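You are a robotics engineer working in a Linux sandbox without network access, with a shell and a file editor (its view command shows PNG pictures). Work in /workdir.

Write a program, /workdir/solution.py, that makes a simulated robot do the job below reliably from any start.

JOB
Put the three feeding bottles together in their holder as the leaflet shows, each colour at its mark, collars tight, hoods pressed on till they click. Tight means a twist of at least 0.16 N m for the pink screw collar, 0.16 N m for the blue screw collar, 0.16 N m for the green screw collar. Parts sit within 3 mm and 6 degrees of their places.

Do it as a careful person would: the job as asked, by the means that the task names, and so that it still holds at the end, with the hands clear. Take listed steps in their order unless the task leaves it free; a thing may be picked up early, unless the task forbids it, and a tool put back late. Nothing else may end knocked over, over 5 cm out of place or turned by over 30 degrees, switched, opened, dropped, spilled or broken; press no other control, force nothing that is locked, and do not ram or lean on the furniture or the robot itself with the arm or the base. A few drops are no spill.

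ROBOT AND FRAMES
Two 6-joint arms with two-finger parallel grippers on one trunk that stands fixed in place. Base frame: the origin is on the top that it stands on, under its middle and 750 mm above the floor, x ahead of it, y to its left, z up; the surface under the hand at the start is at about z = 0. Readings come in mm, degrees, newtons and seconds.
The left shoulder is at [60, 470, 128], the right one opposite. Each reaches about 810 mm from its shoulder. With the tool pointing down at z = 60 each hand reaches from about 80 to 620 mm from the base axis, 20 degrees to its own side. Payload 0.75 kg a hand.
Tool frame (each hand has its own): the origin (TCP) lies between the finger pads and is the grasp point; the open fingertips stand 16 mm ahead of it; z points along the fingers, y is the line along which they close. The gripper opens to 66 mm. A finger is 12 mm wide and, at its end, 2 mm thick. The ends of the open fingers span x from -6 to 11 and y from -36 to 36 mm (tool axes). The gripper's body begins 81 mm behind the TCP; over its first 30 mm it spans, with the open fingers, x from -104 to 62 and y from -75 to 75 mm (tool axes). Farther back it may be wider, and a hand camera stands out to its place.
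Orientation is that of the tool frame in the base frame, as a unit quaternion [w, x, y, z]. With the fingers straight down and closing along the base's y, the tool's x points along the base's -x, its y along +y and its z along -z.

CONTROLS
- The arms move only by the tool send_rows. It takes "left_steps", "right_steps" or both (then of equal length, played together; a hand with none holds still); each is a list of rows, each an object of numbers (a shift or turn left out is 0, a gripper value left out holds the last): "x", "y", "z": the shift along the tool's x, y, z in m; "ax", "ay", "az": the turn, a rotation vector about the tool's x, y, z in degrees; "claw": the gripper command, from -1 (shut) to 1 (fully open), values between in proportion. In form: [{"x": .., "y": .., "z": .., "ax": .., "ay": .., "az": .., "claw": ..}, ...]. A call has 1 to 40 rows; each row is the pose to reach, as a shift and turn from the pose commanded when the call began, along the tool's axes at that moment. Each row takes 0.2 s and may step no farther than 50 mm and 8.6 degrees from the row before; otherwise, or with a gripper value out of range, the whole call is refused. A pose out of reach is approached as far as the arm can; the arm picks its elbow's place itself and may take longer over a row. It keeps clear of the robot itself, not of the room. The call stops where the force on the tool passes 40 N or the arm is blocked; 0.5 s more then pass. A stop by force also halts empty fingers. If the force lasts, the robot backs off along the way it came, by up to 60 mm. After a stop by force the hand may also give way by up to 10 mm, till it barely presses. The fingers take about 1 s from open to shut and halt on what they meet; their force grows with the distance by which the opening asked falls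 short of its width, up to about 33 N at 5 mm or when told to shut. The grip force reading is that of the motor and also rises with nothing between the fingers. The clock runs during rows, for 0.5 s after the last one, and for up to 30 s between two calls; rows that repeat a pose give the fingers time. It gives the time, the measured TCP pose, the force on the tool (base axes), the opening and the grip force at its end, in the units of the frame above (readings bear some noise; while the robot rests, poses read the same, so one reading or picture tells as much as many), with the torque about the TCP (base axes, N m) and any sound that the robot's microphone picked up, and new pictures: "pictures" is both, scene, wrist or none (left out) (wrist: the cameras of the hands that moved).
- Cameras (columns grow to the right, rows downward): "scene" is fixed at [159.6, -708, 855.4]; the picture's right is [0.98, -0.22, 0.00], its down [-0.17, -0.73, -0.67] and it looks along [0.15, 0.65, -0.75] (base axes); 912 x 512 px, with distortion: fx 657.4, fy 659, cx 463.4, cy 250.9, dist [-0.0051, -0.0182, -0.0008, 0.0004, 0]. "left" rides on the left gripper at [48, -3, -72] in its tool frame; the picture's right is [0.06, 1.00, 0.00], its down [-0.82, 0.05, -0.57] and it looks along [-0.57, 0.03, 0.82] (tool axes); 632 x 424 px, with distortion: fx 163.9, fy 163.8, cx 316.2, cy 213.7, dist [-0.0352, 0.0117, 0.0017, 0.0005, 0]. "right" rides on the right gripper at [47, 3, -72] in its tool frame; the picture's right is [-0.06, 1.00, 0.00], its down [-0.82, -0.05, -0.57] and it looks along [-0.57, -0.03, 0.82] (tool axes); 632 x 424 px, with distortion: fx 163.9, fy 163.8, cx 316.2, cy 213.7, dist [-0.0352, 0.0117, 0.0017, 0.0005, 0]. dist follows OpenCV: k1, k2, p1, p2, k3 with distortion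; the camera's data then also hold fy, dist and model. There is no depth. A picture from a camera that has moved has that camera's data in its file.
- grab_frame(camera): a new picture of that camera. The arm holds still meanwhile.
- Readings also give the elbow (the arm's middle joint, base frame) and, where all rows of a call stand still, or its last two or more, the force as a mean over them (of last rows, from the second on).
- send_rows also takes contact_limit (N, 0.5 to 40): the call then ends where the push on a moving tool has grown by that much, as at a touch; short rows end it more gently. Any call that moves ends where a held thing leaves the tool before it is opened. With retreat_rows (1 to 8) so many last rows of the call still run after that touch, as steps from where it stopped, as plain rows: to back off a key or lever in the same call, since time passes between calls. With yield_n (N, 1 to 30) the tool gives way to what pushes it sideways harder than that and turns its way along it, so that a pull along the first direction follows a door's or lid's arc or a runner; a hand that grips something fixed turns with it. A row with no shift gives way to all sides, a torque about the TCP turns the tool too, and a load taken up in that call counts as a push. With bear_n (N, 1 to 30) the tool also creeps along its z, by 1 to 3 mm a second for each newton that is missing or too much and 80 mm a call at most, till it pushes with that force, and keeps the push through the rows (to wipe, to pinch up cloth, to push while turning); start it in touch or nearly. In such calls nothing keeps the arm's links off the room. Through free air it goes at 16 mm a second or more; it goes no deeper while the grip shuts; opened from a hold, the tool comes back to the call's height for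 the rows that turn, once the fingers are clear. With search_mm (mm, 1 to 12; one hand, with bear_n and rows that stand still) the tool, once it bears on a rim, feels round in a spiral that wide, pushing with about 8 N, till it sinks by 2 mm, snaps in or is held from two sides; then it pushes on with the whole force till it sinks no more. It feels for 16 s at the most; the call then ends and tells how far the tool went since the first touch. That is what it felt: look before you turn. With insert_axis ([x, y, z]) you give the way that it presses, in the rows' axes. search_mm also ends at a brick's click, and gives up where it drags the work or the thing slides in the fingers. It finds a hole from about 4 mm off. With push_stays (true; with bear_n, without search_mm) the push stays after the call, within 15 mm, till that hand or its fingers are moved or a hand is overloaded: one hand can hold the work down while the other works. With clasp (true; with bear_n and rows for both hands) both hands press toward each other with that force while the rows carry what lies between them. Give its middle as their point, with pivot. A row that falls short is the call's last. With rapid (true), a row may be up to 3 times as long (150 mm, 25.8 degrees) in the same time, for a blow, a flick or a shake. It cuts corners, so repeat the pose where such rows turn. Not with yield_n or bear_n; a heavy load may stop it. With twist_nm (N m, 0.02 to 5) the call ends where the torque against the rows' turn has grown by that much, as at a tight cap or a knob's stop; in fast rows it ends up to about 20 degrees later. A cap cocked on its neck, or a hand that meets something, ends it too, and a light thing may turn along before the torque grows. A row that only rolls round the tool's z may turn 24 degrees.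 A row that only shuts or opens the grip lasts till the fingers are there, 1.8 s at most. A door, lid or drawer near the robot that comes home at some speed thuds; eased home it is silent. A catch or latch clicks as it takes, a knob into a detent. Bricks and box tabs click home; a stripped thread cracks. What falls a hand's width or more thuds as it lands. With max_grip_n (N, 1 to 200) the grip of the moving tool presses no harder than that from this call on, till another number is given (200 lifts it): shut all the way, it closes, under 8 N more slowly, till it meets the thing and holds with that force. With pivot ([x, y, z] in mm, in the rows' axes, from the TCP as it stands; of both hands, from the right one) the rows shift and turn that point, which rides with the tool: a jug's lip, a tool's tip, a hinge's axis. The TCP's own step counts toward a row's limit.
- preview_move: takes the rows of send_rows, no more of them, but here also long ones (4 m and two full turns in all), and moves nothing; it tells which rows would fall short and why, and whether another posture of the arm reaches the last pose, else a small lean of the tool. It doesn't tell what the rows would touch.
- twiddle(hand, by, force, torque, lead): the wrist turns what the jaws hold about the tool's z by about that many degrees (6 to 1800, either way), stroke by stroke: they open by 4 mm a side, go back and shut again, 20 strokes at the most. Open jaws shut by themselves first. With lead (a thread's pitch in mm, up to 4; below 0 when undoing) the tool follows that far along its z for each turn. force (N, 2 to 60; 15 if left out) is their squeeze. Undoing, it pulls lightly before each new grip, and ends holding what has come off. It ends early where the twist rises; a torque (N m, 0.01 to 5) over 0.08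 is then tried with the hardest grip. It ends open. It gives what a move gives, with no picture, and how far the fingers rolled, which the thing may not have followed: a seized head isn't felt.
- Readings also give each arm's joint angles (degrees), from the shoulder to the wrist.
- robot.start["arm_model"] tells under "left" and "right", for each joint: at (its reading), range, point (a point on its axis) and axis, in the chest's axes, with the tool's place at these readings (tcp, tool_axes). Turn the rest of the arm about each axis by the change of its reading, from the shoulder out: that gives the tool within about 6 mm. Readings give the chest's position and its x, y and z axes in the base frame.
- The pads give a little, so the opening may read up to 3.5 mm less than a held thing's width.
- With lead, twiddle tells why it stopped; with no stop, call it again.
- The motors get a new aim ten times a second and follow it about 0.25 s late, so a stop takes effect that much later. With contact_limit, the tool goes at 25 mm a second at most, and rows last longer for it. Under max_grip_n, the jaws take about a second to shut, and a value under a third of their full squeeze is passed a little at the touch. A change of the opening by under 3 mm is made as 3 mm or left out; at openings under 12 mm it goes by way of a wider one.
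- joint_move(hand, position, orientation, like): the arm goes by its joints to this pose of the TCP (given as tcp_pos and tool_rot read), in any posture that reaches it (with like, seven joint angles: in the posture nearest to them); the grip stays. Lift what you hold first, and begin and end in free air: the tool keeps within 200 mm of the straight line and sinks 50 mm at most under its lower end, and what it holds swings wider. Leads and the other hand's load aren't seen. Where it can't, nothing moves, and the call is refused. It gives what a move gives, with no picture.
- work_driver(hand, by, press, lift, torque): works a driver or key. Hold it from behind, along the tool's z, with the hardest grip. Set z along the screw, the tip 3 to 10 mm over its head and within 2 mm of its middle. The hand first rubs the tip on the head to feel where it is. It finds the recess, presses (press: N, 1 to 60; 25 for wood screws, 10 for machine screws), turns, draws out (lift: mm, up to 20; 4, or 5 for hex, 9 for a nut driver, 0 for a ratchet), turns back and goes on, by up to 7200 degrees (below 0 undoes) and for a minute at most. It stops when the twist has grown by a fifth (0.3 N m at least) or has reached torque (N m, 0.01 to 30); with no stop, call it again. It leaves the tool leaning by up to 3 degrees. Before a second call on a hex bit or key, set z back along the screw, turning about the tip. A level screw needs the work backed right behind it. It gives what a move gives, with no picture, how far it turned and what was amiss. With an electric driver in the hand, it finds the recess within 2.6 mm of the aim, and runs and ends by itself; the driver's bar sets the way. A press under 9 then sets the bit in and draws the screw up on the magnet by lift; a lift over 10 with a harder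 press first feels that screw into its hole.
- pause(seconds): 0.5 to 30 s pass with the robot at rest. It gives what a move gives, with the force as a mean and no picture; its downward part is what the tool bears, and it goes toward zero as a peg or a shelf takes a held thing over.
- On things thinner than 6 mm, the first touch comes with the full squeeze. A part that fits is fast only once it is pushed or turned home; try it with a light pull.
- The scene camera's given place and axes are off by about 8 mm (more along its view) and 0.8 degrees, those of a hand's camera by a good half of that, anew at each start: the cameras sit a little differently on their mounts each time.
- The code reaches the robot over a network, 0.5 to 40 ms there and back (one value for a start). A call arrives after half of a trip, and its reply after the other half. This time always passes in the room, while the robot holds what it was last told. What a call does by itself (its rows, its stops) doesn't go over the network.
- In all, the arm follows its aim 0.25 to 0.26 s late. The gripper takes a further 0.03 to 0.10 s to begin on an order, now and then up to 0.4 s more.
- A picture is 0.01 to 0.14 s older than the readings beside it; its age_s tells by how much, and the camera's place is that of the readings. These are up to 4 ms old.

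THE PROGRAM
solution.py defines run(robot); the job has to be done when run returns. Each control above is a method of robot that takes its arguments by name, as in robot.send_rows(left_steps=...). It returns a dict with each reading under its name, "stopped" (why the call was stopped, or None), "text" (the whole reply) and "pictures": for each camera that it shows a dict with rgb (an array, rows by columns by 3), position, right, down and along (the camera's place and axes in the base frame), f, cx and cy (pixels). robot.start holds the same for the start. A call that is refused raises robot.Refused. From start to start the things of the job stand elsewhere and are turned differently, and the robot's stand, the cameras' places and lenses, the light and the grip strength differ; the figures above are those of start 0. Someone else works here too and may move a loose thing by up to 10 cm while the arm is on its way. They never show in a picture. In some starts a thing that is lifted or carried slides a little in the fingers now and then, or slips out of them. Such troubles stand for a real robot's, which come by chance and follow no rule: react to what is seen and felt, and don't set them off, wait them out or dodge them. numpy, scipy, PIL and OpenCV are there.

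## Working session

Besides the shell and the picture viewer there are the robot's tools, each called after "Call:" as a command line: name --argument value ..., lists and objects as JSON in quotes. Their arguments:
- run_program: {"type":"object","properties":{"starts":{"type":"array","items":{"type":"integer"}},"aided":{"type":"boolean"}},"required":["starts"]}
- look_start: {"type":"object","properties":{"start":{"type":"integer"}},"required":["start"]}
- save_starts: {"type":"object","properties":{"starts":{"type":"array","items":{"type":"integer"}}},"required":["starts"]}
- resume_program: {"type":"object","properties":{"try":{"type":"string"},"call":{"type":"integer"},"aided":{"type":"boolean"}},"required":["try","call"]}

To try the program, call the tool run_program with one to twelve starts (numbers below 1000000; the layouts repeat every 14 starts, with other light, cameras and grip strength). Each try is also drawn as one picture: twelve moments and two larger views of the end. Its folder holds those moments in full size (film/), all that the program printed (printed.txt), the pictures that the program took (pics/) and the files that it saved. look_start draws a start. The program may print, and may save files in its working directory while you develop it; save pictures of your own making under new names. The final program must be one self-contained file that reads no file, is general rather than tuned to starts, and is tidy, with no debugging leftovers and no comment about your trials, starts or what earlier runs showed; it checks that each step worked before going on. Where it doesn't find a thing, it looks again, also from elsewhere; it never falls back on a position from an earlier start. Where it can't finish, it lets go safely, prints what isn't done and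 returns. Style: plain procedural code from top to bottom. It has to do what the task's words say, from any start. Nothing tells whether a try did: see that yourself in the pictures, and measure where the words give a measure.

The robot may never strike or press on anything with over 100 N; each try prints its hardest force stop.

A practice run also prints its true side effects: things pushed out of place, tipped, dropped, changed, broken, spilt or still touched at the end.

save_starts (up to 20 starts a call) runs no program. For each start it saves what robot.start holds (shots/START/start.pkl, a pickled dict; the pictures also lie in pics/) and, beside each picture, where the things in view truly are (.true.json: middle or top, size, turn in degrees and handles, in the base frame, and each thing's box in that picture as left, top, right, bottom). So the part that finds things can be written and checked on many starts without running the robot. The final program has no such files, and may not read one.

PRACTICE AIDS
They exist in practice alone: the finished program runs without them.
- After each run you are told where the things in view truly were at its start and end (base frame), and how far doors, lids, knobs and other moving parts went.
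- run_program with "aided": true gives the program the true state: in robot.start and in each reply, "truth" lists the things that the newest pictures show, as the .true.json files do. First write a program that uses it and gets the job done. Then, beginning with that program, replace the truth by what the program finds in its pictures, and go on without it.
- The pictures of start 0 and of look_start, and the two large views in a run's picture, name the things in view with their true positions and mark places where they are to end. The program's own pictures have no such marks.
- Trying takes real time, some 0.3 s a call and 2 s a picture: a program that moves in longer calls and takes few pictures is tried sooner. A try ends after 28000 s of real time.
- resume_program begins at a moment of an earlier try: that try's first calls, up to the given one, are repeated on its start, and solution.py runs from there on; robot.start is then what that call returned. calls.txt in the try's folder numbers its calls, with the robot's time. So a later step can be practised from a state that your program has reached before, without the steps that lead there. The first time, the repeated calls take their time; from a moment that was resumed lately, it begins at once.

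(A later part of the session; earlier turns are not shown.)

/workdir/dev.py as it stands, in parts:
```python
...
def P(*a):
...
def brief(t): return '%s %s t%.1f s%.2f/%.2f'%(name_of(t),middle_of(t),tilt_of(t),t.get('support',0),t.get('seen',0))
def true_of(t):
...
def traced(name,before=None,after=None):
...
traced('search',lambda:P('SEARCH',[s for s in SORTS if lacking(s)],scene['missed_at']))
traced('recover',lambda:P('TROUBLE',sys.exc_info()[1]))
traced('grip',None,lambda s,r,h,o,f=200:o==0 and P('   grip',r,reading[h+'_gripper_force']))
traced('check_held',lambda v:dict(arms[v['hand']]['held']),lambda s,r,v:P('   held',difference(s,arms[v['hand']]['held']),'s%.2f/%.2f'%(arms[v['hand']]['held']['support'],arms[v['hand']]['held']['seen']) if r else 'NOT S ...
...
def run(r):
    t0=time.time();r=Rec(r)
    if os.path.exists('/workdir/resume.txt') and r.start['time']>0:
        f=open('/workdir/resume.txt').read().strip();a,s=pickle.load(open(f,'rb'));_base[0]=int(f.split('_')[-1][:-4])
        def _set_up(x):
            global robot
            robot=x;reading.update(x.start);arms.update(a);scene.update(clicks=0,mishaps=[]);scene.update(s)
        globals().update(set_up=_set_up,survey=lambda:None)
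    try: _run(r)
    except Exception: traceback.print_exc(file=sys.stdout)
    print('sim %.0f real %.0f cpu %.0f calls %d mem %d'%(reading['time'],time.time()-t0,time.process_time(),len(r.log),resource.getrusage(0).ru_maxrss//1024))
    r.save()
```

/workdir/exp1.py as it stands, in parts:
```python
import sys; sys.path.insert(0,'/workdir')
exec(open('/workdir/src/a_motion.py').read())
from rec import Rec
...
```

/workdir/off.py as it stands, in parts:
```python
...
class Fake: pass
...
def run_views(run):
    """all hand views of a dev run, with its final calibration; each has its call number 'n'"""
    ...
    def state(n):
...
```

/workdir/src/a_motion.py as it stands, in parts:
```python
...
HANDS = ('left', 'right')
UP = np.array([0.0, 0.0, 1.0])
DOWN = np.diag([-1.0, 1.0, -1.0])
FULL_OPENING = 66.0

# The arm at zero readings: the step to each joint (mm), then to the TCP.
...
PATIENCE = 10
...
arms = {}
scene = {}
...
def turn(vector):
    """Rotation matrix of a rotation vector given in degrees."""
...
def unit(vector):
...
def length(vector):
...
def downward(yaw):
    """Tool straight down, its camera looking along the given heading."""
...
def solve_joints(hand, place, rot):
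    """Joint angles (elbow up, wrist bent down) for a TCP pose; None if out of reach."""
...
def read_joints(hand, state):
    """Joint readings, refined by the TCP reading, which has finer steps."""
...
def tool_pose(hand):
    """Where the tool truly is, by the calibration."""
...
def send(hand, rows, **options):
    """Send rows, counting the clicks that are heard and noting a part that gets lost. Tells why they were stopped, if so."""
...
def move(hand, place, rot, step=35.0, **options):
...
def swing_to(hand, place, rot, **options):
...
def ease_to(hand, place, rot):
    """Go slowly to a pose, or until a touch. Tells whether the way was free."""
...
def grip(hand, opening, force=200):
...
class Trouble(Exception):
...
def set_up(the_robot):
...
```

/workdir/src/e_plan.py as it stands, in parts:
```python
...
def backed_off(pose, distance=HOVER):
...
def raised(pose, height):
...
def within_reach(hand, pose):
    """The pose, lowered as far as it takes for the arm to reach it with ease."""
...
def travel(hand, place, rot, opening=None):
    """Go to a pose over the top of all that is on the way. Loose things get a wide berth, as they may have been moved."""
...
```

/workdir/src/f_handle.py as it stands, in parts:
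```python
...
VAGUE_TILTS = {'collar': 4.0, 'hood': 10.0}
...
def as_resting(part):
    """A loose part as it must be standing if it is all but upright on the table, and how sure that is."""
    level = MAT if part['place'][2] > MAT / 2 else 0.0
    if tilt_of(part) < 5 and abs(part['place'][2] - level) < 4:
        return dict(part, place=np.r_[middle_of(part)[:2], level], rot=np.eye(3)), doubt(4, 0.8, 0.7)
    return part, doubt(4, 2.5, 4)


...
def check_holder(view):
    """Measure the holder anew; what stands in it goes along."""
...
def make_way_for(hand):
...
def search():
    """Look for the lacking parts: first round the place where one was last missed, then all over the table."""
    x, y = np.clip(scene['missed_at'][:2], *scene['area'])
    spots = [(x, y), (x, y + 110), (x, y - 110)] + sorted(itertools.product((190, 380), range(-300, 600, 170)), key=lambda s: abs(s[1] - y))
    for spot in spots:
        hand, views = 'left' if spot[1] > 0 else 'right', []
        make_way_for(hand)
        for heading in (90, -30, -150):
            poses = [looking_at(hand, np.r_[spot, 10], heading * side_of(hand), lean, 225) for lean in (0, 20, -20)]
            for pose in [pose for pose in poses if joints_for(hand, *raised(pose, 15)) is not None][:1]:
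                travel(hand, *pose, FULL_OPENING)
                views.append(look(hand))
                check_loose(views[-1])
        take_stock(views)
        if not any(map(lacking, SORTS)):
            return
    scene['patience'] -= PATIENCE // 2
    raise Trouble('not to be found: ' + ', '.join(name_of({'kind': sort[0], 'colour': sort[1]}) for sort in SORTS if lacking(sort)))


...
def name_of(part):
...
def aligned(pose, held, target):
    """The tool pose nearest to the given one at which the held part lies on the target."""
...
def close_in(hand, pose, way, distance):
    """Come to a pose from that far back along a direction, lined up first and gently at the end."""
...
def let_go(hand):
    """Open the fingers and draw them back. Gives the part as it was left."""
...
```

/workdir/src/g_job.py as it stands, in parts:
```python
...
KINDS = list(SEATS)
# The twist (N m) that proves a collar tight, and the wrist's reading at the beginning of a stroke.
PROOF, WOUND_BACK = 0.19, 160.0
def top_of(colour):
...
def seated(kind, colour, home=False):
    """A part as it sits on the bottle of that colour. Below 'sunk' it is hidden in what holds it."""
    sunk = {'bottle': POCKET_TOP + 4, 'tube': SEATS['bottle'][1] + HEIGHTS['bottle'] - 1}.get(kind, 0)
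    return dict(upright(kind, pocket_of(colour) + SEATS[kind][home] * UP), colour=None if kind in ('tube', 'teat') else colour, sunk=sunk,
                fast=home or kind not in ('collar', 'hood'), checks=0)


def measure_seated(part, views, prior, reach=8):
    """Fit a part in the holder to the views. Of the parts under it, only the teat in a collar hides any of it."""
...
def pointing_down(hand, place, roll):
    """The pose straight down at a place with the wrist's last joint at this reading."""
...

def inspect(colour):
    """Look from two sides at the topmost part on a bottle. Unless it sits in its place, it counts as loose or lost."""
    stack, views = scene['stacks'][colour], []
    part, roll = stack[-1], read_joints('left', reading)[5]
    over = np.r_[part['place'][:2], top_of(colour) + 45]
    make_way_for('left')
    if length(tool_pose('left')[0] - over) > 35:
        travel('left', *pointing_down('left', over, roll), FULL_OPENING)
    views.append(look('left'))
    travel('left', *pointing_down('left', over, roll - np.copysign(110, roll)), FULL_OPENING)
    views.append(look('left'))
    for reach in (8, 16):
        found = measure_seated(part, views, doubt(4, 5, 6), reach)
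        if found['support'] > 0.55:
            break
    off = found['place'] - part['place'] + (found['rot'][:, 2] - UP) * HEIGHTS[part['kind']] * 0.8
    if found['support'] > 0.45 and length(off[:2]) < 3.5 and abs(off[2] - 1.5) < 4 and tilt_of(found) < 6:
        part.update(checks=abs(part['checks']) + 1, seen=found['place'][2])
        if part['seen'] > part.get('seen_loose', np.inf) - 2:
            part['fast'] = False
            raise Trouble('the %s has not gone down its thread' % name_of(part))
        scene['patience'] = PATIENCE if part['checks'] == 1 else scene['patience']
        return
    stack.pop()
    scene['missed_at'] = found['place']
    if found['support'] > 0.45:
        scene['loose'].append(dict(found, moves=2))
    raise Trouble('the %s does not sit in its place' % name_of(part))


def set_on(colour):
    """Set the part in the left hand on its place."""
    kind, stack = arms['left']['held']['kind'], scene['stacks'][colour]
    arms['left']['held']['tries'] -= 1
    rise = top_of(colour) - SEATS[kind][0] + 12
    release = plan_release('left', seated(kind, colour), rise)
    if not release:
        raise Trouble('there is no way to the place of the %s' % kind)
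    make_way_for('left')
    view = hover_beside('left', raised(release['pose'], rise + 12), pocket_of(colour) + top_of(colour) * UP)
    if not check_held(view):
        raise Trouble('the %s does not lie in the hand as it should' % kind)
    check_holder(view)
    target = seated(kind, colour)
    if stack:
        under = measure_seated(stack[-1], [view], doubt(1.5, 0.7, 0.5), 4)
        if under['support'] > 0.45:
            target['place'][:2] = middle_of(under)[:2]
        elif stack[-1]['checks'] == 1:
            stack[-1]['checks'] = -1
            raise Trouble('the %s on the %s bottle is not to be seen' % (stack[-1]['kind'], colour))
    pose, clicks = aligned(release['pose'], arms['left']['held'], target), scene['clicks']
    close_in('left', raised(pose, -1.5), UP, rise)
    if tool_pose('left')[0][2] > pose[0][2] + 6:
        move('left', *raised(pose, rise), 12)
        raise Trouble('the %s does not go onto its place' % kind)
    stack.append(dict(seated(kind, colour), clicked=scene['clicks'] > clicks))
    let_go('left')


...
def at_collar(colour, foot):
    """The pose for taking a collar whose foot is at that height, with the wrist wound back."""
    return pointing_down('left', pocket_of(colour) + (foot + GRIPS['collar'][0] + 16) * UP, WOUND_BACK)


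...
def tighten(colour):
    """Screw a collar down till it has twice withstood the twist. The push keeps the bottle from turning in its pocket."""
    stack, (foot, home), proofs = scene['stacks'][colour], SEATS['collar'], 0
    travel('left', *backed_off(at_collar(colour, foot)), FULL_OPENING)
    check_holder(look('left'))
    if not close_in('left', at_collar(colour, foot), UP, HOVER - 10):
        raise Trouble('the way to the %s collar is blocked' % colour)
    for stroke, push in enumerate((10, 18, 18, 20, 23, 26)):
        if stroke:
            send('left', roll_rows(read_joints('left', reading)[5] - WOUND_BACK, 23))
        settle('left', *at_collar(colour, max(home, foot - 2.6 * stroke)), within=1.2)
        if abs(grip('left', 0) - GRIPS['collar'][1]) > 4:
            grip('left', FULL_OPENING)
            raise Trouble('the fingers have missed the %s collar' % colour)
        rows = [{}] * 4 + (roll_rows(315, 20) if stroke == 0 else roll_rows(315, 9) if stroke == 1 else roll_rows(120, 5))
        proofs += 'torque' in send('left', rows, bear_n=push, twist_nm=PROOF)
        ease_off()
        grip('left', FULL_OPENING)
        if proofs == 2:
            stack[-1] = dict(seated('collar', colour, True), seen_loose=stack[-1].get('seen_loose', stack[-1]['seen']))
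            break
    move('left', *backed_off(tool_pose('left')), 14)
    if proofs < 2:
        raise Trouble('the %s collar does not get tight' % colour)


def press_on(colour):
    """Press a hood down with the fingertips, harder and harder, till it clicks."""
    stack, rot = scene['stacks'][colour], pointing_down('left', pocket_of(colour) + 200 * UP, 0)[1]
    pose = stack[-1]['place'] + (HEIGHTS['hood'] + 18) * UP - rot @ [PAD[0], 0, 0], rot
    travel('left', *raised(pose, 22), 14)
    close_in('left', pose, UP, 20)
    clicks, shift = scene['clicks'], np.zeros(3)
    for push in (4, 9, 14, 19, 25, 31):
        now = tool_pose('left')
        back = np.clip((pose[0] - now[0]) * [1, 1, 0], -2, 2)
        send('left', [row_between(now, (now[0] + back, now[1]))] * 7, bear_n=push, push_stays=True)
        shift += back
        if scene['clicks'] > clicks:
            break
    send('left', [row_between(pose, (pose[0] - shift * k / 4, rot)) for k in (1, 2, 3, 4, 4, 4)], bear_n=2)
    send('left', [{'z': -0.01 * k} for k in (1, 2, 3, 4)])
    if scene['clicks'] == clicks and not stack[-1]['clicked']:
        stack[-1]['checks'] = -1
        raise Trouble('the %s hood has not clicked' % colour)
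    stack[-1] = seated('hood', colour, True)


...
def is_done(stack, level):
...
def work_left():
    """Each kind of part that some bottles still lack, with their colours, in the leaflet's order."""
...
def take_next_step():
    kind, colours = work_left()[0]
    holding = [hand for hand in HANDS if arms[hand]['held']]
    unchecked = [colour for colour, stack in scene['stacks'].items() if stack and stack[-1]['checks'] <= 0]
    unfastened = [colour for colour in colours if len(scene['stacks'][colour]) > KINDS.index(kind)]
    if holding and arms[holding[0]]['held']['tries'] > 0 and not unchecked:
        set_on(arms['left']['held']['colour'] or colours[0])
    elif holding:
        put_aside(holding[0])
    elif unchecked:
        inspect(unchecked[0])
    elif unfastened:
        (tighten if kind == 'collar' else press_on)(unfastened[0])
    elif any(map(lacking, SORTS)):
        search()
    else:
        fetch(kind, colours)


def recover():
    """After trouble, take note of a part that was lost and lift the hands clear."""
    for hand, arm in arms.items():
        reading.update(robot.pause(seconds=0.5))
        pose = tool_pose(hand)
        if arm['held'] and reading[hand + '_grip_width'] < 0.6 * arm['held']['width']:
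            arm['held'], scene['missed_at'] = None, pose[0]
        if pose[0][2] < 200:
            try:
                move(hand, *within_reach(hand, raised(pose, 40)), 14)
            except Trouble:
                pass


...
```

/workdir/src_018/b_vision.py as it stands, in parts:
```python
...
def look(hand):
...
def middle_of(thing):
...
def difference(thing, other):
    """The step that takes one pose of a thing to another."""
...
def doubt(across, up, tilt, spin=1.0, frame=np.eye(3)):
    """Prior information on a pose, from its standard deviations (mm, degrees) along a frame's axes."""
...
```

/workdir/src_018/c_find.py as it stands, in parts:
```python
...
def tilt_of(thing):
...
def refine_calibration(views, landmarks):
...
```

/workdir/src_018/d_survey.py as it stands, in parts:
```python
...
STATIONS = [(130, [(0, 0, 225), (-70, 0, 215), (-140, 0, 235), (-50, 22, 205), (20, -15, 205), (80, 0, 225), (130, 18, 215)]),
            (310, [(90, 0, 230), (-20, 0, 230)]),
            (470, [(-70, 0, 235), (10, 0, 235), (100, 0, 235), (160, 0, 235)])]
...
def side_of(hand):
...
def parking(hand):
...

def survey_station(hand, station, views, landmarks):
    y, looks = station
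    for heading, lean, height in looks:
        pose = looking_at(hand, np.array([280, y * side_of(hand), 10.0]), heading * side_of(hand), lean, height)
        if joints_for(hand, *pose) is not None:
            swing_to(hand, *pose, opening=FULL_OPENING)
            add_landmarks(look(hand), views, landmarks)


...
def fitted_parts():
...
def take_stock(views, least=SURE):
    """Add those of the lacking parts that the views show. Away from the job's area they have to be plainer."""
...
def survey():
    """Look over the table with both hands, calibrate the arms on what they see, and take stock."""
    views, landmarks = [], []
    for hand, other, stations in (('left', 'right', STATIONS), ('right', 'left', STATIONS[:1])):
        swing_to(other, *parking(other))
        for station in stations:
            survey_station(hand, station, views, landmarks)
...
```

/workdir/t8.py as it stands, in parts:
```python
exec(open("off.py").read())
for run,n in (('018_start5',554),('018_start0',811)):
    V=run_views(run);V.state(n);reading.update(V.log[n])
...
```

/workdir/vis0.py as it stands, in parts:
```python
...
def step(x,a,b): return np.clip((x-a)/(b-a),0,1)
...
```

```bash
cd /workdir; rm -f resume.txt; echo "exec(open('/workdir/dev.py').read())" > solution.py
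python3 - <<'E'
def sub(f,a,b,n=1):
    s=open(f).read();assert s.count(a)>=1,(f,a);assert n==0 or s.count(a)==n,(f,a,s.count(a));open(f,'w').write(s.replace(a,b))
def between(f,a,b,new):
    s=open(f).read();i=s.index(a);j=s.index(b,i) if b else len(s);open(f,'w').write(s[:i]+new+s[j:])
G='src/g_job.py'
sub(G,'''# The twist (N m) that proves''','''# How far above its seat a part may be let go, and how much too high a seated part looks from close by (mm).
SHORTFALLS = {'bottle': 10.0, 'tube': 10.0, 'teat': 7.0, 'collar': 14.0, 'hood': 3.0}
LOOKS_HIGH = 2.5
# The twist (N m) that proves''')
between(G,'def inspect(colour):','def set_on(colour):','''def judge_seated(part, views):
    """The part as the views show it, and whether that is in its place."""
    for reach in (8, 16):
        found = measure_seated(part, views, doubt(4, 5, 6), reach)
        if found['support'] > 0.55:
            break
    if tilt_of(found) < VAGUE_TILTS.get(part['kind'], 0):
        found = measure_seated(dict(part, place=part['place'] + middle_of(found) - middle_of(part)), views, doubt(4, 5, 0.5), 4)
    off = found['place'] - part['place'] + (found['rot'][:, 2] - UP) * HEIGHTS[part['kind']] * 0.8
    return found, found['support'] > 0.45 and length(off[:2]) < 3.5 and abs(off[2] - LOOKS_HIGH) < 4.5 and tilt_of(found) < 6


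def straighten(part, found):
    """Take a collar or hood where it was seen and ease it into its place, with the bottle that may hang on it."""
    lowest, _, squeeze = GRIPS[part['kind']]
    start, end = (middle_of(each) + (lowest + FINGERTIP - HEIGHTS[part['kind']] / 2) * UP for each in (found, part))
    start[2] -= LOOKS_HIGH
    heading = np.degrees(np.arctan2(start[1] - end[1], start[0] - end[0]))
    rot = min((downward(heading + side) for side in (-90, 90)), key=lambda rot: abs(solve_joints('left', end, rot)[5]))
    travel('left', start + HOVER * UP, rot, FULL_OPENING)
    if close_in('left', (start, rot), UP, HOVER - 10):
        try:
            grip('left', 0, squeeze)
            for place in (start, end):
                move('left', np.r_[place[:2], max(start[2], end[2]) + 3], rot, 3)
            ease_to('left', end, rot)
        finally:
            grip('left', FULL_OPENING)
    move('left', *backed_off(tool_pose('left')), 14)


def inspect(colour):
    """Look from two sides at the topmost part on a bottle. If it is out of place, straighten it or count it as loose or lost."""
    stack = scene['stacks'][colour]
    part, roll = stack[-1], np.clip(read_joints('left', reading)[5], -WOUND_BACK, WOUND_BACK)
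    over = np.r_[part['place'][:2], top_of(colour) + 45]
    make_way_for('left')
    if length(tool_pose('left')[0] - over) > 35:
        travel('left', *pointing_down('left', over, roll), FULL_OPENING)
    views = [look('left')]
    travel('left', *pointing_down('left', over, roll - np.copysign(110, roll)), FULL_OPENING)
    views.append(look('left'))
    found, sits = judge_seated(part, views)
    if not sits:
        check_holder(views[-1])
        found, sits = judge_seated(part, views)
    if sits:
        part.update(checks=abs(part['checks']) + 1, seen_at=found['place'][2])
        if part['seen_at'] > part.get('loose_at', np.inf) - 2:
            part['fast'] = False
            raise Trouble('the %s has not gone down its thread' % name_of(part))
        return
    near = found['support'] > 0.45 and length(difference(part, found)[:3]) < 30 and tilt_of(found) < 20
    if near and (part['kind'] == 'collar' or part['joined']):
        straighten(part, found)
    elif not part['joined']:
        stack.pop()
        scene['missed_at'] = found['place']
        scene['loose'] += [dict(found, moves=2)] * (found['support'] > 0.45)
    raise Trouble('the %s does not sit in its place' % name_of(part))


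def hook_on(pose, target, rise):
    """Bring the held hood down aslant and aside, so that its low edge catches round the collar's ring; then right it."""
    side = unit(pose[1][:, 0] * [1, 1, 0])
    side *= -np.sign(side @ (target['place'] - arms['left']['shoulder']))
    stages = [dict(target, place=target['place'] + side * aside + lift * UP, rot=turn(np.cross(UP, side) * lean))
              for aside, lean, lift in ((4.5, 12, 6), (-2, 12, 6), (-2, 0, -0.5), (0, 0, -1.5))]
    way = [aligned(pose, arms['left']['held'], stage) for stage in stages]
    if close_in('left', way[0], UP, rise - 6):
        for stage in way[1:]:
            move('left', *stage, 3)


''')
sub(G,'''                fast=home or kind not in ('collar', 'hood'), checks=0)''','''                fast=home or kind not in ('collar', 'hood'), joined=home, checks=0)''')
between(G,"    close_in('left', raised(pose, -1.5), UP, rise)\n","    let_go('left')\n",'''    if kind == 'hood':
        hook_on(pose, target, rise)
    else:
        close_in('left', raised(pose, -1.5), UP, rise)
    clicked = kind == 'hood' and scene['clicks'] > clicks
    if tool_pose('left')[0][2] > pose[0][2] + SHORTFALLS[kind] and not clicked:
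        move('left', *raised(pose, rise), 12)
        raise Trouble('the %s does not go onto its place' % kind)
    stack.append(dict(seated(kind, colour), joined=clicked))
''')
sub(G,"(foot + GRIPS['collar'][0] + 16)","(foot + GRIPS['collar'][0] + FINGERTIP)")
sub(G,"(HEIGHTS['hood'] + 18) * UP","(HEIGHTS['hood'] + FINGERTIP + 2) * UP")
sub(G,"seen_loose=stack[-1].get('seen_loose', stack[-1]['seen'])","loose_at=stack[-1].get('loose_at', stack[-1]['seen_at'])")
sub(G,"not stack[-1]['clicked']","not stack[-1]['joined']")
sub(G,'''    if holding and arms[holding[0]]['held']['tries'] > 0 and not unchecked:''','''    if scene['mats'] is None:
        survey()
    elif holding and arms[holding[0]]['held']['tries'] > 0 and not unchecked:''')
between(G,'def recover():',None,'''def lift_clear(hand):
    send(hand, [{}] * 2)
    pose = tool_pose(hand)
    if pose[0][2] < 200:
        move(hand, *within_reach(hand, raised(pose, 40)), 14)


def attempt(step, *arguments):
    """Take a step, and tell whether it went without trouble."""
    try:
        step(*arguments)
        return True
    except Exception as trouble:
        print(trouble)
        return False


def work():
    """Take step after step until the job is done, or too many setbacks have come without any headway."""
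    most = 0
    while work_left() and scene['patience'] > 0:
        if not attempt(take_next_step):
            scene['patience'] -= 1
            for hand in HANDS:
                attempt(lift_clear, hand)
        done = sum(is_done(stack, level) for stack in scene['stacks'].values() for level in range(len(KINDS)))
        if done > most:
            most, scene['patience'] = done, PATIENCE


def run(the_robot):
    set_up(the_robot)
    work()
    if not work_left():
        # A last look at each bottle, as the work on its neighbours may have disturbed it.
        for stack in scene['stacks'].values():
            stack[-1]['checks'] = 0
        work()
    for hand in HANDS:
        if arms[hand]['held']:
            attempt(put_back, hand)
        attempt(travel if scene['holder'] else swing_to, hand, *parking(hand))
    for kind, colours in work_left():
        print('Not done: the %s of the %s bottle' % (kind, ' and the '.join(colours)))
''')
F='src/f_handle.py'
open(F,'a').write('''

def put_back(hand):
    """Put the held part down where it was taken from."""
    pose = arms[hand]['held']['taken_at']
    make_way_for(hand)
    travel(hand, *raised(pose, HOVER))
    close_in(hand, pose, UP, HOVER - 10)
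    let_go(hand)
''')
sub(F,"if tilt_of(part) < 5 and abs(part['place'][2] - level) < 4:","if tilt_of(part) < max(5, VAGUE_TILTS.get(part['kind'], 0)) and abs(part['place'][2] - level) < 4:")
A='src/a_motion.py'
sub(A,"FULL_OPENING = 66.0\n","# The gripper's widest opening, and how far the fingertips stand ahead of the TCP (mm).\nFULL_OPENING, FINGERTIP = 66.0, 16.0\n")
D='src/d_survey.py'
sub(D,'''def survey_station(hand, station, views, landmarks):''','''def survey_station(hand, x, station, views, landmarks):''')
sub(D,"np.array([280, y * side_of(hand), 10.0])","np.array([x, y * side_of(hand), 10.0])")
between(D,"    for hand, other, stations in (('left'","    take_stock(views)\n",'''    scene.update(holder=None, loose=[])
    for x in (280, 370, 190):
        for hand, other, stations in (('left', 'right', STATIONS), ('right', 'left', STATIONS[:1])):
            swing_to(other, *parking(other))
            for station in stations:
                survey_station(hand, x, station, views, landmarks)
        refine_calibration(views, landmarks)
        scene['holder'] = next((thing for thing in landmarks if thing['kind'] == 'holder'), None)
        if scene['holder']:
            break
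    else:
        scene['patience'] -= PATIENCE // 2
        raise Trouble('the holder is not to be seen')
''')
# dev tracing
s=open('dev.py').read()
s=s.replace("traced('recover',lambda:P('TROUBLE',sys.exc_info()[1]))\n",'''def attempt(step,*a):
    try: step(*a);return True
    except Trouble as t: print(t);P('TROUBLE',t)
    except Exception as t: traceback.print_exc(file=sys.stdout);P('TROUBLE CRASH',repr(t))
    return False
traced('straighten',lambda p,f:P('STRAIGHTEN',brief(f),true_of(f)))
''')
s=s.replace("scene.update(clicks=0,mishaps=[]);scene.update(s)","scene.update(clicks=0,mishaps=[]);scene.update(s);scene['patience']=PATIENCE\n            for p in fitted_parts(): p.setdefault('joined',p['fast'] and p['kind'] in('collar','hood'));p.setdefault('seen_at',p.get('seen'))")
s=s.replace("globals().update(set_up=_set_up,survey=lambda:None)","globals().update(set_up=_set_up)")
open('dev.py','w').write(s)
E
cat > t9.py <<'E'
exec(open("off.py").read())
import re
for run in ('018_start0','018_start2','018_start8','018_start5'):
    V=run_views(run)
    for l in open('runs/%s/trace.txt'%run):
        m=re.match(r'\[(\d+) .*seated (\w+) (hood|collar) 2 .*(TRUE.*)',l)
        if not m: continue
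        n=int(m.group(1));V.state(n-1);c=m.group(2);part=scene['stacks'][c][-1]
        k=V.calls.index(n);views=[V[V.calls[k-1]],V[n]]
        found,sits=judge_seated(part,views)
        h=dict(scene['holder'])
        try: check_holder(views[-1]);hs='%s %.2f/%.2f'%(difference(h,scene['holder'])[[0,1,5]],scene['holder']['support'],scene['holder']['seen'])
        except Trouble as t: hs=t
        if m.group(3)=='hood' or not sits: print(run,n,name_of(part),difference(part,found)[:5],'%.2f'%found['support'],sits,m.group(4),hs)
E
python3 t9.py
```

```text
018_start0 641 blue hood [1.76 3.77 3.24 0.13 0.28] 0.75 False TRUE [237, 123, 155] t7 y-89 [0.09 0.7  0.22] 0.79/0.32
018_start0 668 blue hood [-0.95 -1.06  0.67  0.36 -0.02] 0.71 True TRUE [234, 118, 153] t0 y174 [-0.1   0.32  0.27] 0.85/0.32
018_start0 680 blue hood [-0.87 -1.07  1.51 -0.05  0.46] 0.68 True TRUE [234, 118, 152] t0 y174 [0.19 0.16 0.16] 0.84/0.52
018_start0 733 pink hood [ -1.47 -12.72  -0.18  19.94  -1.59] 0.69 False TRUE [208, 27, 152] t20 y-136 [-0.06 -0.16  0.32] 0.66/0.16
018_start0 733 pink hood [ -1.47 -12.72  -0.18  19.94  -1.59] 0.69 False TRUE [208, 27, 152] t20 y-136 [-0.06 -0.16  0.32] 0.66/0.16
018_start0 786 pink hood [-1.59 -0.28  0.57 -0.15 -0.03] 0.77 True TRUE [207, 40, 153] t0 y-147 [ 0.14 -0.01  0.09] 0.85/0.16
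018_start0 799 pink hood [-0.85 -0.06  0.57 -0.08 -0.24] 0.63 True TRUE [208, 40, 152] t0 y-147 [ 0.43 -0.1   0.08] 0.81/0.29
018_start2 592 green hood [ 0.2  -0.31  0.16  1.39  0.42] 0.76 True TRUE [270, 82, 153] t0 y-113 [-0.37  0.66  0.18] 0.88/0.56
018_start2 605 green hood [ 0.57 -0.28  1.55  0.85 -0.24] 0.71 True TRUE [270, 82, 152] t0 y-113 [-0.28  0.24  0.24] 0.79/0.17
018_start2 662 pink hood [ 0.7  -1.16  0.53 -0.48  0.31] 0.72 True TRUE [256, 245, 153] t0 y-47 [-2.   -0.05 -0.93] 0.71/0.16
018_start2 674 pink hood [-0.1  -1.23  1.52 -0.15  0.11] 0.67 True TRUE [256, 245, 152] t0 y-47 [-0.16  0.12 -0.1 ] 0.85/0.38
018_start2 733 blue hood [ 0.33 -0.55 -0.28 -0.14 -0.57] 0.72 True TRUE [263, 164, 153] t0 y-114 [ 0.07  0.71 -0.05] 0.88/0.53
018_start2 745 blue hood [ 0.41 -0.92  1.33 -0.52  0.01] 0.73 True TRUE [263, 164, 152] t0 y-114 [-0.28  0.84 -0.08] 0.82/0.24
018_start8 681 blue hood [ 1.57 -0.08  0.19 -0.69 -0.36] 0.71 True TRUE [268, 168, 153] t0 y-103 [-0.18  1.09  0.15] 0.85/0.52
018_start8 693 blue hood [ 1.07 -0.15  1.08 -0.28 -0.02] 0.69 True TRUE [267, 168, 152] t0 y-103 [-0.66  1.37  0.1 ] 0.86/0.50
018_start8 752 pink hood [ 0.21 -0.3   1.49 -0.14  0.17] 0.72 True TRUE [263, 250, 153] t0 y-90 [-0.24  0.94  0.05] 0.84/0.53
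018_start8 764 pink hood [ 0.54 -0.53  1.9  -0.41 -0.17] 0.64 True TRUE [263, 250, 152] t0 y-90 [-0.7   0.69 -0.03] 0.86/0.35
018_start8 819 green hood [ 0.65  0.44  0.65  1.14 -1.08] 0.71 True TRUE [271, 86, 153] t0 y-161 [-0.3   0.77  0.06] 0.85/0.56
018_start8 845 green hood [ 0.69  0.01  0.07  0.11 -1.1 ] 0.74 True TRUE [271, 85, 153] t0 y-159 [0.09 0.33 0.12] 0.86/0.56
018_start8 872 green hood [ 0.75  0.23  0.18  0.46 -1.38] 0.71 True TRUE [272, 86, 153] t0 y-137 [0.02 0.28 0.05] 0.86/0.56
018_start8 884 green hood [ 0.35  0.26  1.74  0.12 -0.38] 0.69 True TRUE [271, 86, 152] t0 y-137 [ 0.33 -0.35  0.03] 0.88/0.30
```

Call:
run_program --starts '[4,7,9,10,12,13,11,1]' --aided true

```text
start 4: the program ran to its end; ended at 1260 s after 788 calls; force stops 1, the hardest at 41 N; side effects: none; picture: runs/020_start4/film.png
truly, at the start (base frame, mm): bottle holder middle [227.0, 168.0, 17.0], turned -91.0 degrees; pink feeding bottle middle [370.0, 445.0, 64.0], turned -90.0 degrees; air vent tube middle [208.0, 533.0, 45.0], turned 31.0 degrees; rubber teat middle [253.0, -34.0, 28.0], turned -25.0 degrees; blue feeding bottle middle [370.0, 370.0, 64.0], turned -90.0 degrees; air vent tube middle [205.0, 405.0, 45.0], turned -135.0 degrees; rubber teat middle [182.0, -36.0, 26.0], turned 72.0 degrees; green feeding bottle middle [400.0, 547.0, 64.0], turned 11.0 degrees; air vent tube middle [279.0, 529.0, 45.0], turned 124.0 degrees; rubber teat middle [240.0, -120.0, 28.0], turned -173.0 degrees; pink screw collar middle [315.0, -170.0, 21.0], turned -90.0 degrees; pink teat hood middle [405.0, -95.0, 29.0], turned -90.0 degrees; blue screw collar middle [315.0, -20.0, 21.0], turned -90.0 degrees; blue teat hood middle [405.0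, -170.0, 29.0], turned -90.0 degrees; green screw collar middle [315.0, -95.0, 21.0], turned -90.0 degrees; green teat hood middle [405.0, -20.0, 29.0], turned -90.0 degrees
truly, at the end (base frame, mm): bottle holder middle [228.0, 167.0, 17.0], turned -90.0 degrees; pink feeding bottle middle [235.0, 248.0, 67.0], turned 157.0 degrees; blue feeding bottle middle [235.0, 167.0, 67.0], turned 86.0 degrees; green feeding bottle middle [283.0, 109.0, 50.0], turned -79.0 degrees; air vent tube middle [236.0, 248.0, 100.0], turned -19.0 degrees; pink screw collar middle [235.0, 248.0, 124.0], turned 56.0 degrees; pink teat hood middle [235.0, 248.0, 152.0], turned -80.0 degrees; blue screw collar middle [235.0, 167.0, 124.0], turned -21.0 degrees; blue teat hood middle [235.0, 167.0, 151.0], turned -97.0 degrees; green screw collar middle [337.0, 102.0, 33.0], turned -127.0 degrees; green teat hood middle [363.0, 98.0, 24.0], turned 33.0 degrees; lantern base middle [429.0, 189.0, 20.0], turned -88.0 degrees; teat drying board middle [320.0, -95.0, 4.0], turned -90.0 degrees; bottle drying board middle [310.0, 445.0, 23.0], turned -90.0 degrees; chayote middle [280.0, -500.0, 34.0], turned -130.0 degrees; rice bowl middle [480.0, -340.0, 32.0], turned -90.0 degrees
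the teat is not where it was
the right hand was stopped in row 2 (right hand): the force on the tool passed its limit at 41 N (the readings are from after the stop); the commanded pose is now the measured one
the green hood does not sit in its place
the green hood does not sit in its place
the green hood does not sit in its place
the green hood does not sit in its place
the green hood does not sit in its place
the green hood does not sit in its place
the green hood does not sit in its place
the green hood does not sit in its place
the green hood does not sit in its place
the green hood does not sit in its place
Not done: the hood of the green bottle
sim 1260 real 1915 cpu 119 calls 789 mem 185

start 7: the program ran to its end; ended at 1302 s after 785 calls; force stops 0; side effects: none; picture: runs/020_start7/film.png
truly, at the start (base frame, mm): bottle holder middle [212.0, 190.0, 17.0], turned 124.0 degrees; pink feeding bottle middle [370.0, 445.0, 64.0], turned -90.0 degrees; air vent tube middle [282.0, 540.0, 45.0], turned 119.0 degrees; rubber teat middle [208.0, -30.0, 28.0], turned -58.0 degrees; blue feeding bottle middle [370.0, 370.0, 64.0], turned -90.0 degrees; air vent tube middle [203.0, 453.0, 18.0], turned 64.0 degrees; rubber teat middle [202.0, -105.0, 28.0], turned -141.0 degrees; green feeding bottle middle [405.0, 516.0, 64.0], turned -94.0 degrees; air vent tube middle [228.0, 359.0, 45.0], turned 173.0 degrees; rubber teat middle [180.0, -195.0, 28.0], turned -152.0 degrees; pink screw collar middle [285.0, -192.0, 21.0], turned 92.0 degrees; pink teat hood middle [392.0, -124.0, 29.0], turned -88.0 degrees; blue screw collar middle [283.0, -28.0, 21.0], turned 80.0 degrees; blue teat hood middle [394.0, -199.0, 29.0], turned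 -88.0 degrees; green screw collar middle [302.0, -127.0, 21.0], turned -88.0 degrees; green teat hood middle [390.0, -49.0, 29.0], turned -88.0 degrees
truly, at the end (base frame, mm): bottle holder middle [212.0, 190.0, 17.0], turned 124.0 degrees; pink feeding bottle middle [253.0, 118.0, 67.0], turned 115.0 degrees; blue feeding bottle middle [208.0, 186.0, 67.0], turned -171.0 degrees; green feeding bottle middle [162.0, 254.0, 67.0], turned 75.0 degrees; pink screw collar middle [253.0, 118.0, 124.0], turned -123.0 degrees; pink teat hood middle [253.0, 118.0, 151.0], turned -48.0 degrees; blue screw collar middle [208.0, 186.0, 124.0], turned -121.0 degrees; blue teat hood middle [208.0, 186.0, 152.0], turned -56.0 degrees; green screw collar middle [162.0, 254.0, 124.0], turned 109.0 degrees; green teat hood middle [162.0, 254.0, 152.0], turned -88.0 degrees; teat drying board middle [307.0, -126.0, 4.0], turned -88.0 degrees; bottle drying board middle [316.0, 443.0, 23.0], turned -89.0 degrees; lantern base middle [436.0, 171.0, 20.0], turned -93.0 degrees; chayote middle [280.0, -500.0, 34.0], turned -130.0 degrees; rice bowl middle [480.0, -340.0, 32.0], turned -90.0 degrees; white basket middle [310.0, -480.0, 28.0], turned -90.0 degrees
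sim 1302 real 1930 cpu 123 calls 786 mem 184

start 9: the program ran to its end; ended at 1248 s after 772 calls; force stops 0; side effects: none; picture: runs/020_start9/film.png
truly, at the start (base frame, mm): bottle holder middle [261.0, 166.0, 17.0], turned -86.0 degrees; pink feeding bottle middle [370.0, 445.0, 64.0], turned -90.0 degrees; air vent tube middle [288.0, 491.0, 45.0], turned -125.0 degrees; rubber teat middle [176.0, -36.0, 24.0], turned -25.0 degrees; blue feeding bottle middle [370.0, 370.0, 64.0], turned -90.0 degrees; air vent tube middle [181.0, 372.0, 37.0], turned 151.0 degrees; rubber teat middle [251.0, -106.0, 28.0], turned -169.0 degrees; green feeding bottle middle [372.0, 550.0, 64.0], turned -106.0 degrees; air vent tube middle [305.0, 418.0, 45.0], turned 11.0 degrees; rubber teat middle [232.0, -170.0, 28.0], turned -90.0 degrees; pink screw collar middle [335.0, -199.0, 21.0], turned -34.0 degrees; pink teat hood middle [405.0, -95.0, 29.0], turned -90.0 degrees; blue screw collar middle [315.0, -20.0, 21.0], turned -90.0 degrees; blue teat hood middle [405.0, -170.0, 29.0], turned -90.0 degrees; green screw collar middle [315.0, -95.0, 21.0], turned -90.0 degrees; green teat hood middle [405.0, -20.0, 29.0], turned -90.0 degrees
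truly, at the end (base frame, mm): bottle holder middle [261.0, 166.0, 17.0], turned -86.0 degrees; pink feeding bottle middle [262.0, 247.0, 67.0], turned -155.0 degrees; blue feeding bottle middle [267.0, 166.0, 67.0], turned -138.0 degrees; green feeding bottle middle [272.0, 84.0, 67.0], turned 179.0 degrees; pink screw collar middle [262.0, 247.0, 124.0], turned 155.0 degrees; pink teat hood middle [262.0, 247.0, 152.0], turned -107.0 degrees; blue screw collar middle [267.0, 166.0, 124.0], turned 58.0 degrees; blue teat hood middle [267.0, 166.0, 152.0], turned -108.0 degrees; green screw collar middle [272.0, 84.0, 124.0], turned 23.0 degrees; green teat hood middle [272.0, 84.0, 151.0], turned -119.0 degrees; lantern base middle [428.0, 170.0, 20.0], turned -87.0 degrees; teat drying board middle [320.0, -95.0, 4.0], turned -90.0 degrees; bottle drying board middle [310.0, 445.0, 23.0], turned -90.0 degrees; chayote middle [280.0, -500.0, 34.0], turned -130.0 degrees; rice bowl middle [480.0, -340.0, 32.0], turned -90.0 degrees; white basket middle [310.0, -480.0, 28.0], turned -90.0 degrees
sim 1248 real 1850 cpu 107 calls 773 mem 184

start 10: the program ran to its end; ended at 1251 s after 766 calls; force stops 0; side effects: none; picture: runs/020_start10/film.png
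truly, at the start (base frame, mm): bottle holder middle [273.0, 172.0, 17.0], turned 90.0 degrees; pink feeding bottle middle [354.0, 461.0, 64.0], turned -84.0 degrees; air vent tube middle [253.0, 558.0, 45.0], turned 55.0 degrees; rubber teat middle [237.0, -38.0, 28.0], turned 101.0 degrees; blue feeding bottle middle [361.0, 387.0, 64.0], turned -84.0 degrees; air vent tube middle [195.0, 448.0, 45.0], turned -30.0 degrees; rubber teat middle [237.0, -128.0, 28.0], turned -165.0 degrees; green feeding bottle middle [346.0, 536.0, 64.0], turned -84.0 degrees; air vent tube middle [268.0, 409.0, 45.0], turned 64.0 degrees; rubber teat middle [179.0, -213.0, 24.0], turned 109.0 degrees; pink screw collar middle [303.0, -200.0, 21.0], turned -53.0 degrees; pink teat hood middle [405.0, -95.0, 29.0], turned -90.0 degrees; blue screw collar middle [335.0, -2.0, 21.0], turned 62.0 degrees; blue teat hood middle [405.0, -170.0, 29.0], turned -90.0 degrees; green screw collar middle [315.0, -95.0, 21.0], turned -90.0 degrees; green teat hood middle [405.0, -20.0, 29.0], turned -90.0 degrees
truly, at the end (base frame, mm): bottle holder middle [273.0, 171.0, 17.0], turned 90.0 degrees; pink feeding bottle middle [267.0, 89.0, 67.0], turned 115.0 degrees; blue feeding bottle middle [268.0, 171.0, 67.0], turned 180.0 degrees; green feeding bottle middle [267.0, 253.0, 67.0], turned 174.0 degrees; pink screw collar middle [267.0, 89.0, 124.0], turned 98.0 degrees; pink teat hood middle [267.0, 89.0, 152.0], turned -46.0 degrees; blue screw collar middle [267.0, 171.0, 124.0], turned -163.0 degrees; blue teat hood middle [267.0, 171.0, 152.0], turned -100.0 degrees; green screw collar middle [267.0, 253.0, 124.0], turned 58.0 degrees; green teat hood middle [267.0, 253.0,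 152.0], turned -126.0 degrees; teat drying board middle [320.0, -95.0, 4.0], turned -90.0 degrees; lantern base middle [437.0, 166.0, 20.0], turned -88.0 degrees; bottle drying board middle [294.0, 456.0, 23.0], turned -84.0 degrees; rice bowl middle [480.0, -340.0, 32.0], turned -90.0 degrees; chayote middle [280.0, -500.0, 34.0], turned -130.0 degrees; white basket middle [310.0, -480.0, 28.0], turned -90.0 degrees
the green collar does not sit in its place
the green collar does not sit in its place
sim 1251 real 1844 cpu 106 calls 767 mem 183

start 12: the program ran to its end; ended at 1269 s after 793 calls; force stops 0; side effects: none; picture: runs/020_start12/film.png
truly, at the start (base frame, mm): bottle holder middle [270.0, 175.0, 17.0], turned -90.0 degrees; pink feeding bottle middle [354.0, 451.0, 64.0], turned -92.0 degrees; air vent tube middle [242.0, 549.0, 45.0], turned 24.0 degrees; rubber teat middle [209.0, 10.0, 28.0], turned 119.0 degrees; blue feeding bottle middle [351.0, 376.0, 64.0], turned -92.0 degrees; air vent tube middle [252.0, 473.0, 45.0], turned 5.0 degrees; rubber teat middle [240.0, -67.0, 28.0], turned 39.0 degrees; green feeding bottle middle [368.0, 555.0, 64.0], turned -24.0 degrees; air vent tube middle [191.0, 356.0, 45.0], turned 107.0 degrees; rubber teat middle [254.0, -202.0, 28.0], turned -13.0 degrees; pink screw collar middle [315.0, -170.0, 21.0], turned -90.0 degrees; pink teat hood middle [405.0, -95.0, 29.0], turned -90.0 degrees; blue screw collar middle [315.0, -20.0, 21.0], turned -90.0 degrees; blue teat hood middle [405.0, -170.0, 29.0], turned -90.0 degrees; green screw collar middle [315.0, -95.0, 21.0], turned -90.0 degrees; green teat hood middle [405.0, -20.0, 29.0], turned -90.0 degrees
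truly, at the end (base frame, mm): bottle holder middle [270.0, 175.0, 17.0], turned -90.0 degrees; pink feeding bottle middle [276.0, 256.0, 67.0], turned 165.0 degrees; blue feeding bottle middle [276.0, 174.0, 67.0], turned -151.0 degrees; green feeding bottle middle [277.0, 92.0, 67.0], turned -147.0 degrees; pink screw collar middle [276.0, 256.0, 124.0], turned 64.0 degrees; pink teat hood middle [276.0, 256.0, 152.0], turned -102.0 degrees; blue screw collar middle [276.0, 174.0, 124.0], turned 56.0 degrees; blue teat hood middle [276.0, 174.0, 151.0], turned -97.0 degrees; green screw collar middle [277.0, 92.0, 124.0], turned 102.0 degrees; green teat hood middle [277.0, 92.0, 152.0], turned -31.0 degrees; lantern base middle [436.0, 192.0, 20.0], turned -89.0 degrees; teat drying board middle [320.0, -95.0, 4.0], turned -90.0 degrees; bottle drying board middle [294.0, 453.0, 23.0], turned -92.0 degrees; rice bowl middle [480.0, -340.0, 32.0], turned -90.0 degrees; chayote middle [280.0, -500.0, 34.0], turned -130.0 degrees; white basket middle [310.0, -480.0, 28.0], turned -90.0 degrees
sim 1269 real 1875 cpu 114 calls 794 mem 185

start 13: the program ran to its end; ended at 352 s after 165 calls; force stops 0; side effects: none; picture: runs/020_start13/film.png
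truly, at the start (base frame, mm): bottle holder middle [276.0, 178.0, 17.0], turned -90.0 degrees; pink feeding bottle middle [370.0, 445.0, 64.0], turned -90.0 degrees; air vent tube middle [289.0, 343.0, 45.0], turned 17.0 degrees; rubber teat middle [232.0, -20.0, 28.0], turned -90.0 degrees; blue feeding bottle middle [370.0, 370.0, 64.0], turned -90.0 degrees; air vent tube middle [227.0, 342.0, 45.0], turned 102.0 degrees; rubber teat middle [240.0, -111.0, 28.0], turned 106.0 degrees; green feeding bottle middle [331.0, 549.0, 64.0], turned -66.0 degrees; air vent tube middle [192.0, 435.0, 45.0], turned 103.0 degrees; rubber teat middle [215.0, -218.0, 25.0], turned 81.0 degrees; pink screw collar middle [298.0, -182.0, 21.0], turned 0.0 degrees; pink teat hood middle [405.0, -95.0, 29.0], turned -90.0 degrees; blue screw collar middle [315.0, -20.0, 21.0], turned -90.0 degrees; blue teat hood middle [405.0, -170.0, 29.0], turned -90.0 degrees; green screw collar middle [315.0, -95.0, 21.0], turned -90.0 degrees; green teat hood middle [405.0, -20.0, 29.0], turned -90.0 degrees
truly, at the end (base frame, mm): bottle holder middle [276.0, 178.0, 17.0], turned -90.0 degrees; pink feeding bottle middle [283.0, 260.0, 67.0], turned -166.0 degrees; air vent tube middle [289.0, 343.0, 45.0], turned 17.0 degrees; rubber teat middle [232.0, -20.0, 28.0], turned -90.0 degrees; blue feeding bottle middle [370.0, 370.0, 64.0], turned -90.0 degrees; air vent tube middle [227.0, 342.0, 45.0], turned 102.0 degrees; rubber teat middle [240.0, -111.0, 28.0], turned 106.0 degrees; green feeding bottle middle [282.0, 96.0, 67.0], turned -144.0 degrees; air vent tube middle [192.0, 435.0, 45.0], turned 103.0 degrees; rubber teat middle [215.0, -218.0, 25.0], turned 81.0 degrees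; pink screw collar middle [298.0, -182.0, 21.0], turned 0.0 degrees; pink teat hood middle [405.0, -95.0, 29.0], turned -90.0 degrees; blue screw collar middle [315.0, -20.0, 21.0], turned -90.0 degrees; blue teat hood middle [405.0, -170.0, 29.0], turned -90.0 degrees; green screw collar middle [315.0, -95.0, 21.0], turned -90.0 degrees; green teat hood middle [405.0, -20.0, 29.0], turned -90.0 degrees
no bottle can be taken
no bottle can be taken
no bottle can be taken
no bottle can be taken
no bottle can be taken
no bottle can be taken
no bottle can be taken
no bottle can be taken
no bottle can be taken
no bottle can be taken
Not done: the bottle of the blue bottle
Not done: the tube of the pink and the blue and the green bottle
Not done: the teat of the pink and the blue and the green bottle
Not done: the collar of the pink and the blue and the green bottle
Not done: the hood of the pink and the blue and the green bottle
sim 352 real 583 cpu 85 calls 166 mem 184

start 11: the program ran to its end; ended at 1338 s after 832 calls; force stops 0; side effects: none; picture: runs/020_start11/film.png
truly, at the start (base frame, mm): bottle holder middle [239.0, 192.0, 17.0], turned -90.0 degrees; pink feeding bottle middle [338.0, 448.0, 64.0], turned -77.0 degrees; air vent tube middle [207.0, 464.0, 19.0], turned 166.0 degrees; rubber teat middle [232.0, -17.0, 28.0], turned 14.0 degrees; blue feeding bottle middle [370.0, 370.0, 64.0], turned -90.0 degrees; air vent tube middle [248.0, 488.0, 45.0], turned -151.0 degrees; rubber teat middle [187.0, -106.0, 28.0], turned -85.0 degrees; green feeding bottle middle [370.0, 520.0, 64.0], turned -90.0 degrees; air vent tube middle [156.0, 350.0, 13.0], turned 59.0 degrees; rubber teat middle [224.0, -169.0, 28.0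], turned 167.0 degrees; pink screw collar middle [306.0, -191.0, 21.0], turned 82.0 degrees; pink teat hood middle [383.0, -125.0, 29.0], turned -94.0 degrees; blue screw collar middle [298.0, -44.0, 21.0], turned -94.0 degrees; blue teat hood middle [378.0, -200.0, 29.0], turned -94.0 degrees; green screw collar middle [293.0, -119.0, 21.0], turned -94.0 degrees; green teat hood middle [388.0, -50.0, 29.0], turned -94.0 degrees
truly, at the end (base frame, mm): bottle holder middle [238.0, 192.0, 17.0], turned -90.0 degrees; pink feeding bottle middle [244.0, 273.0, 67.0], turned -124.0 degrees; blue feeding bottle middle [245.0, 191.0, 67.0], turned -163.0 degrees; air vent tube middle [245.0, 273.0, 100.0], turned 142.0 degrees; green feeding bottle middle [245.0, 109.0, 67.0], turned 166.0 degrees; pink screw collar middle [244.0, 273.0, 124.0], turned -83.0 degrees; pink teat hood middle [244.0, 273.0, 152.0], turned -86.0 degrees; blue screw collar middle [245.0, 191.0, 124.0], turned 32.0 degrees; blue teat hood middle [245.0, 191.0, 152.0], turned -79.0 degrees; green screw collar middle [245.0, 109.0, 124.0], turned 93.0 degrees; green teat hood middle [245.0, 109.0, 152.0], turned -109.0 degrees; teat drying board middle [298.0, -119.0, 4.0], turned -94.0 degrees; bottle drying board middle [310.0, 445.0, 23.0], turned -90.0 degrees; lantern base middle [433.0, 159.0, 20.0], turned -94.0 degrees; chayote middle [280.0, -500.0, 34.0], turned -130.0 degrees; rice bowl middle [480.0, -340.0, 32.0], turned -90.0 degrees
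the bottle does not go onto its place
the bottle does not go onto its place
the blue bottle is not where it was
the fingers have missed the teat
sim 1338 real 1964 cpu 129 calls 833 mem 185

start 1: the program ran to its end; ended at 1340 s after 852 calls; force stops 1, the hardest at 40 N; side effects: none; picture: runs/020_start1/film.png
truly, at the start (base frame, mm): bottle holder middle [238.0, 179.0, 17.0], turned -81.0 degrees; pink feeding bottle middle [370.0, 445.0, 64.0], turned -90.0 degrees; air vent tube middle [249.0, 461.0, 45.0], turned 99.0 degrees; rubber teat middle [193.0, -53.0, 28.0], turned -78.0 degrees; blue feeding bottle middle [370.0, 370.0, 64.0], turned -90.0 degrees; air vent tube middle [193.0, 401.0, 45.0], turned -91.0 degrees; rubber teat middle [220.0, -108.0, 28.0], turned -87.0 degrees; green feeding bottle middle [403.0, 540.0, 64.0], turned -102.0 degrees; air vent tube middle [285.0, 354.0, 45.0], turned -21.0 degrees; rubber teat middle [222.0, -165.0, 28.0], turned 173.0 degrees; pink screw collar middle [307.0, -178.0, 21.0], turned -87.0 degrees; pink teat hood middle [392.0, -98.0, 29.0], turned -87.0 degrees; blue screw collar middle [298.0, -29.0, 21.0], turned -87.0 degrees; blue teat hood middle [397.0, -173.0, 29.0], turned -87.0 degrees; green screw collar middle [302.0, -103.0, 21.0], turned -87.0 degrees; green teat hood middle [388.0, -23.0, 29.0], turned -87.0 degrees
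truly, at the end (base frame, mm): bottle holder middle [238.0, 179.0, 17.0], turned -81.0 degrees; pink feeding bottle middle [231.0, 261.0, 67.0], turned 151.0 degrees; blue feeding bottle middle [244.0, 180.0, 67.0], turned -177.0 degrees; green feeding bottle middle [264.0, 91.0, 72.0], turned -82.0 degrees; pink screw collar middle [231.0, 261.0, 124.0], turned 105.0 degrees; pink teat hood middle [231.0, 261.0, 152.0], turned -117.0 degrees; blue screw collar middle [244.0, 180.0, 124.0], turned 70.0 degrees; blue teat hood middle [244.0, 180.0, 152.0], turned -100.0 degrees; green screw collar middle [273.0, 80.0, 127.0], turned 71.0 degrees; green teat hood middle [277.0, 75.0, 154.0], turned -111.0 degrees; lantern base middle [429.0, 197.0, 20.0], turned -94.0 degrees; teat drying board middle [307.0, -103.0, 4.0], turned -87.0 degrees; bottle drying board middle [310.0, 445.0, 23.0], turned -90.0 degrees; chayote middle [280.0, -500.0, 34.0], turned -130.0 degrees; rice bowl middle [480.0, -340.0, 32.0], turned -90.0 degrees; white basket middle [310.0, -480.0, 28.0], turned -90.0 degrees
the bottle has slipped out of the left hand
the right hand was stopped in row 3 (right hand): the force on the tool passed its limit at 40 N (the readings are from after the stop); the commanded pose is now the measured one
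the green hood does not sit in its place
the green hood does not sit in its place
the green hood does not sit in its place
the green hood does not sit in its place
the green hood does not sit in its place
the green hood does not sit in its place
the green hood does not sit in its place
the green hood does not sit in its place
the green hood does not sit in its place
the green hood does not sit in its place
Not done: the hood of the green bottle
sim 1340 real 2028 cpu 121 calls 853 mem 185
```

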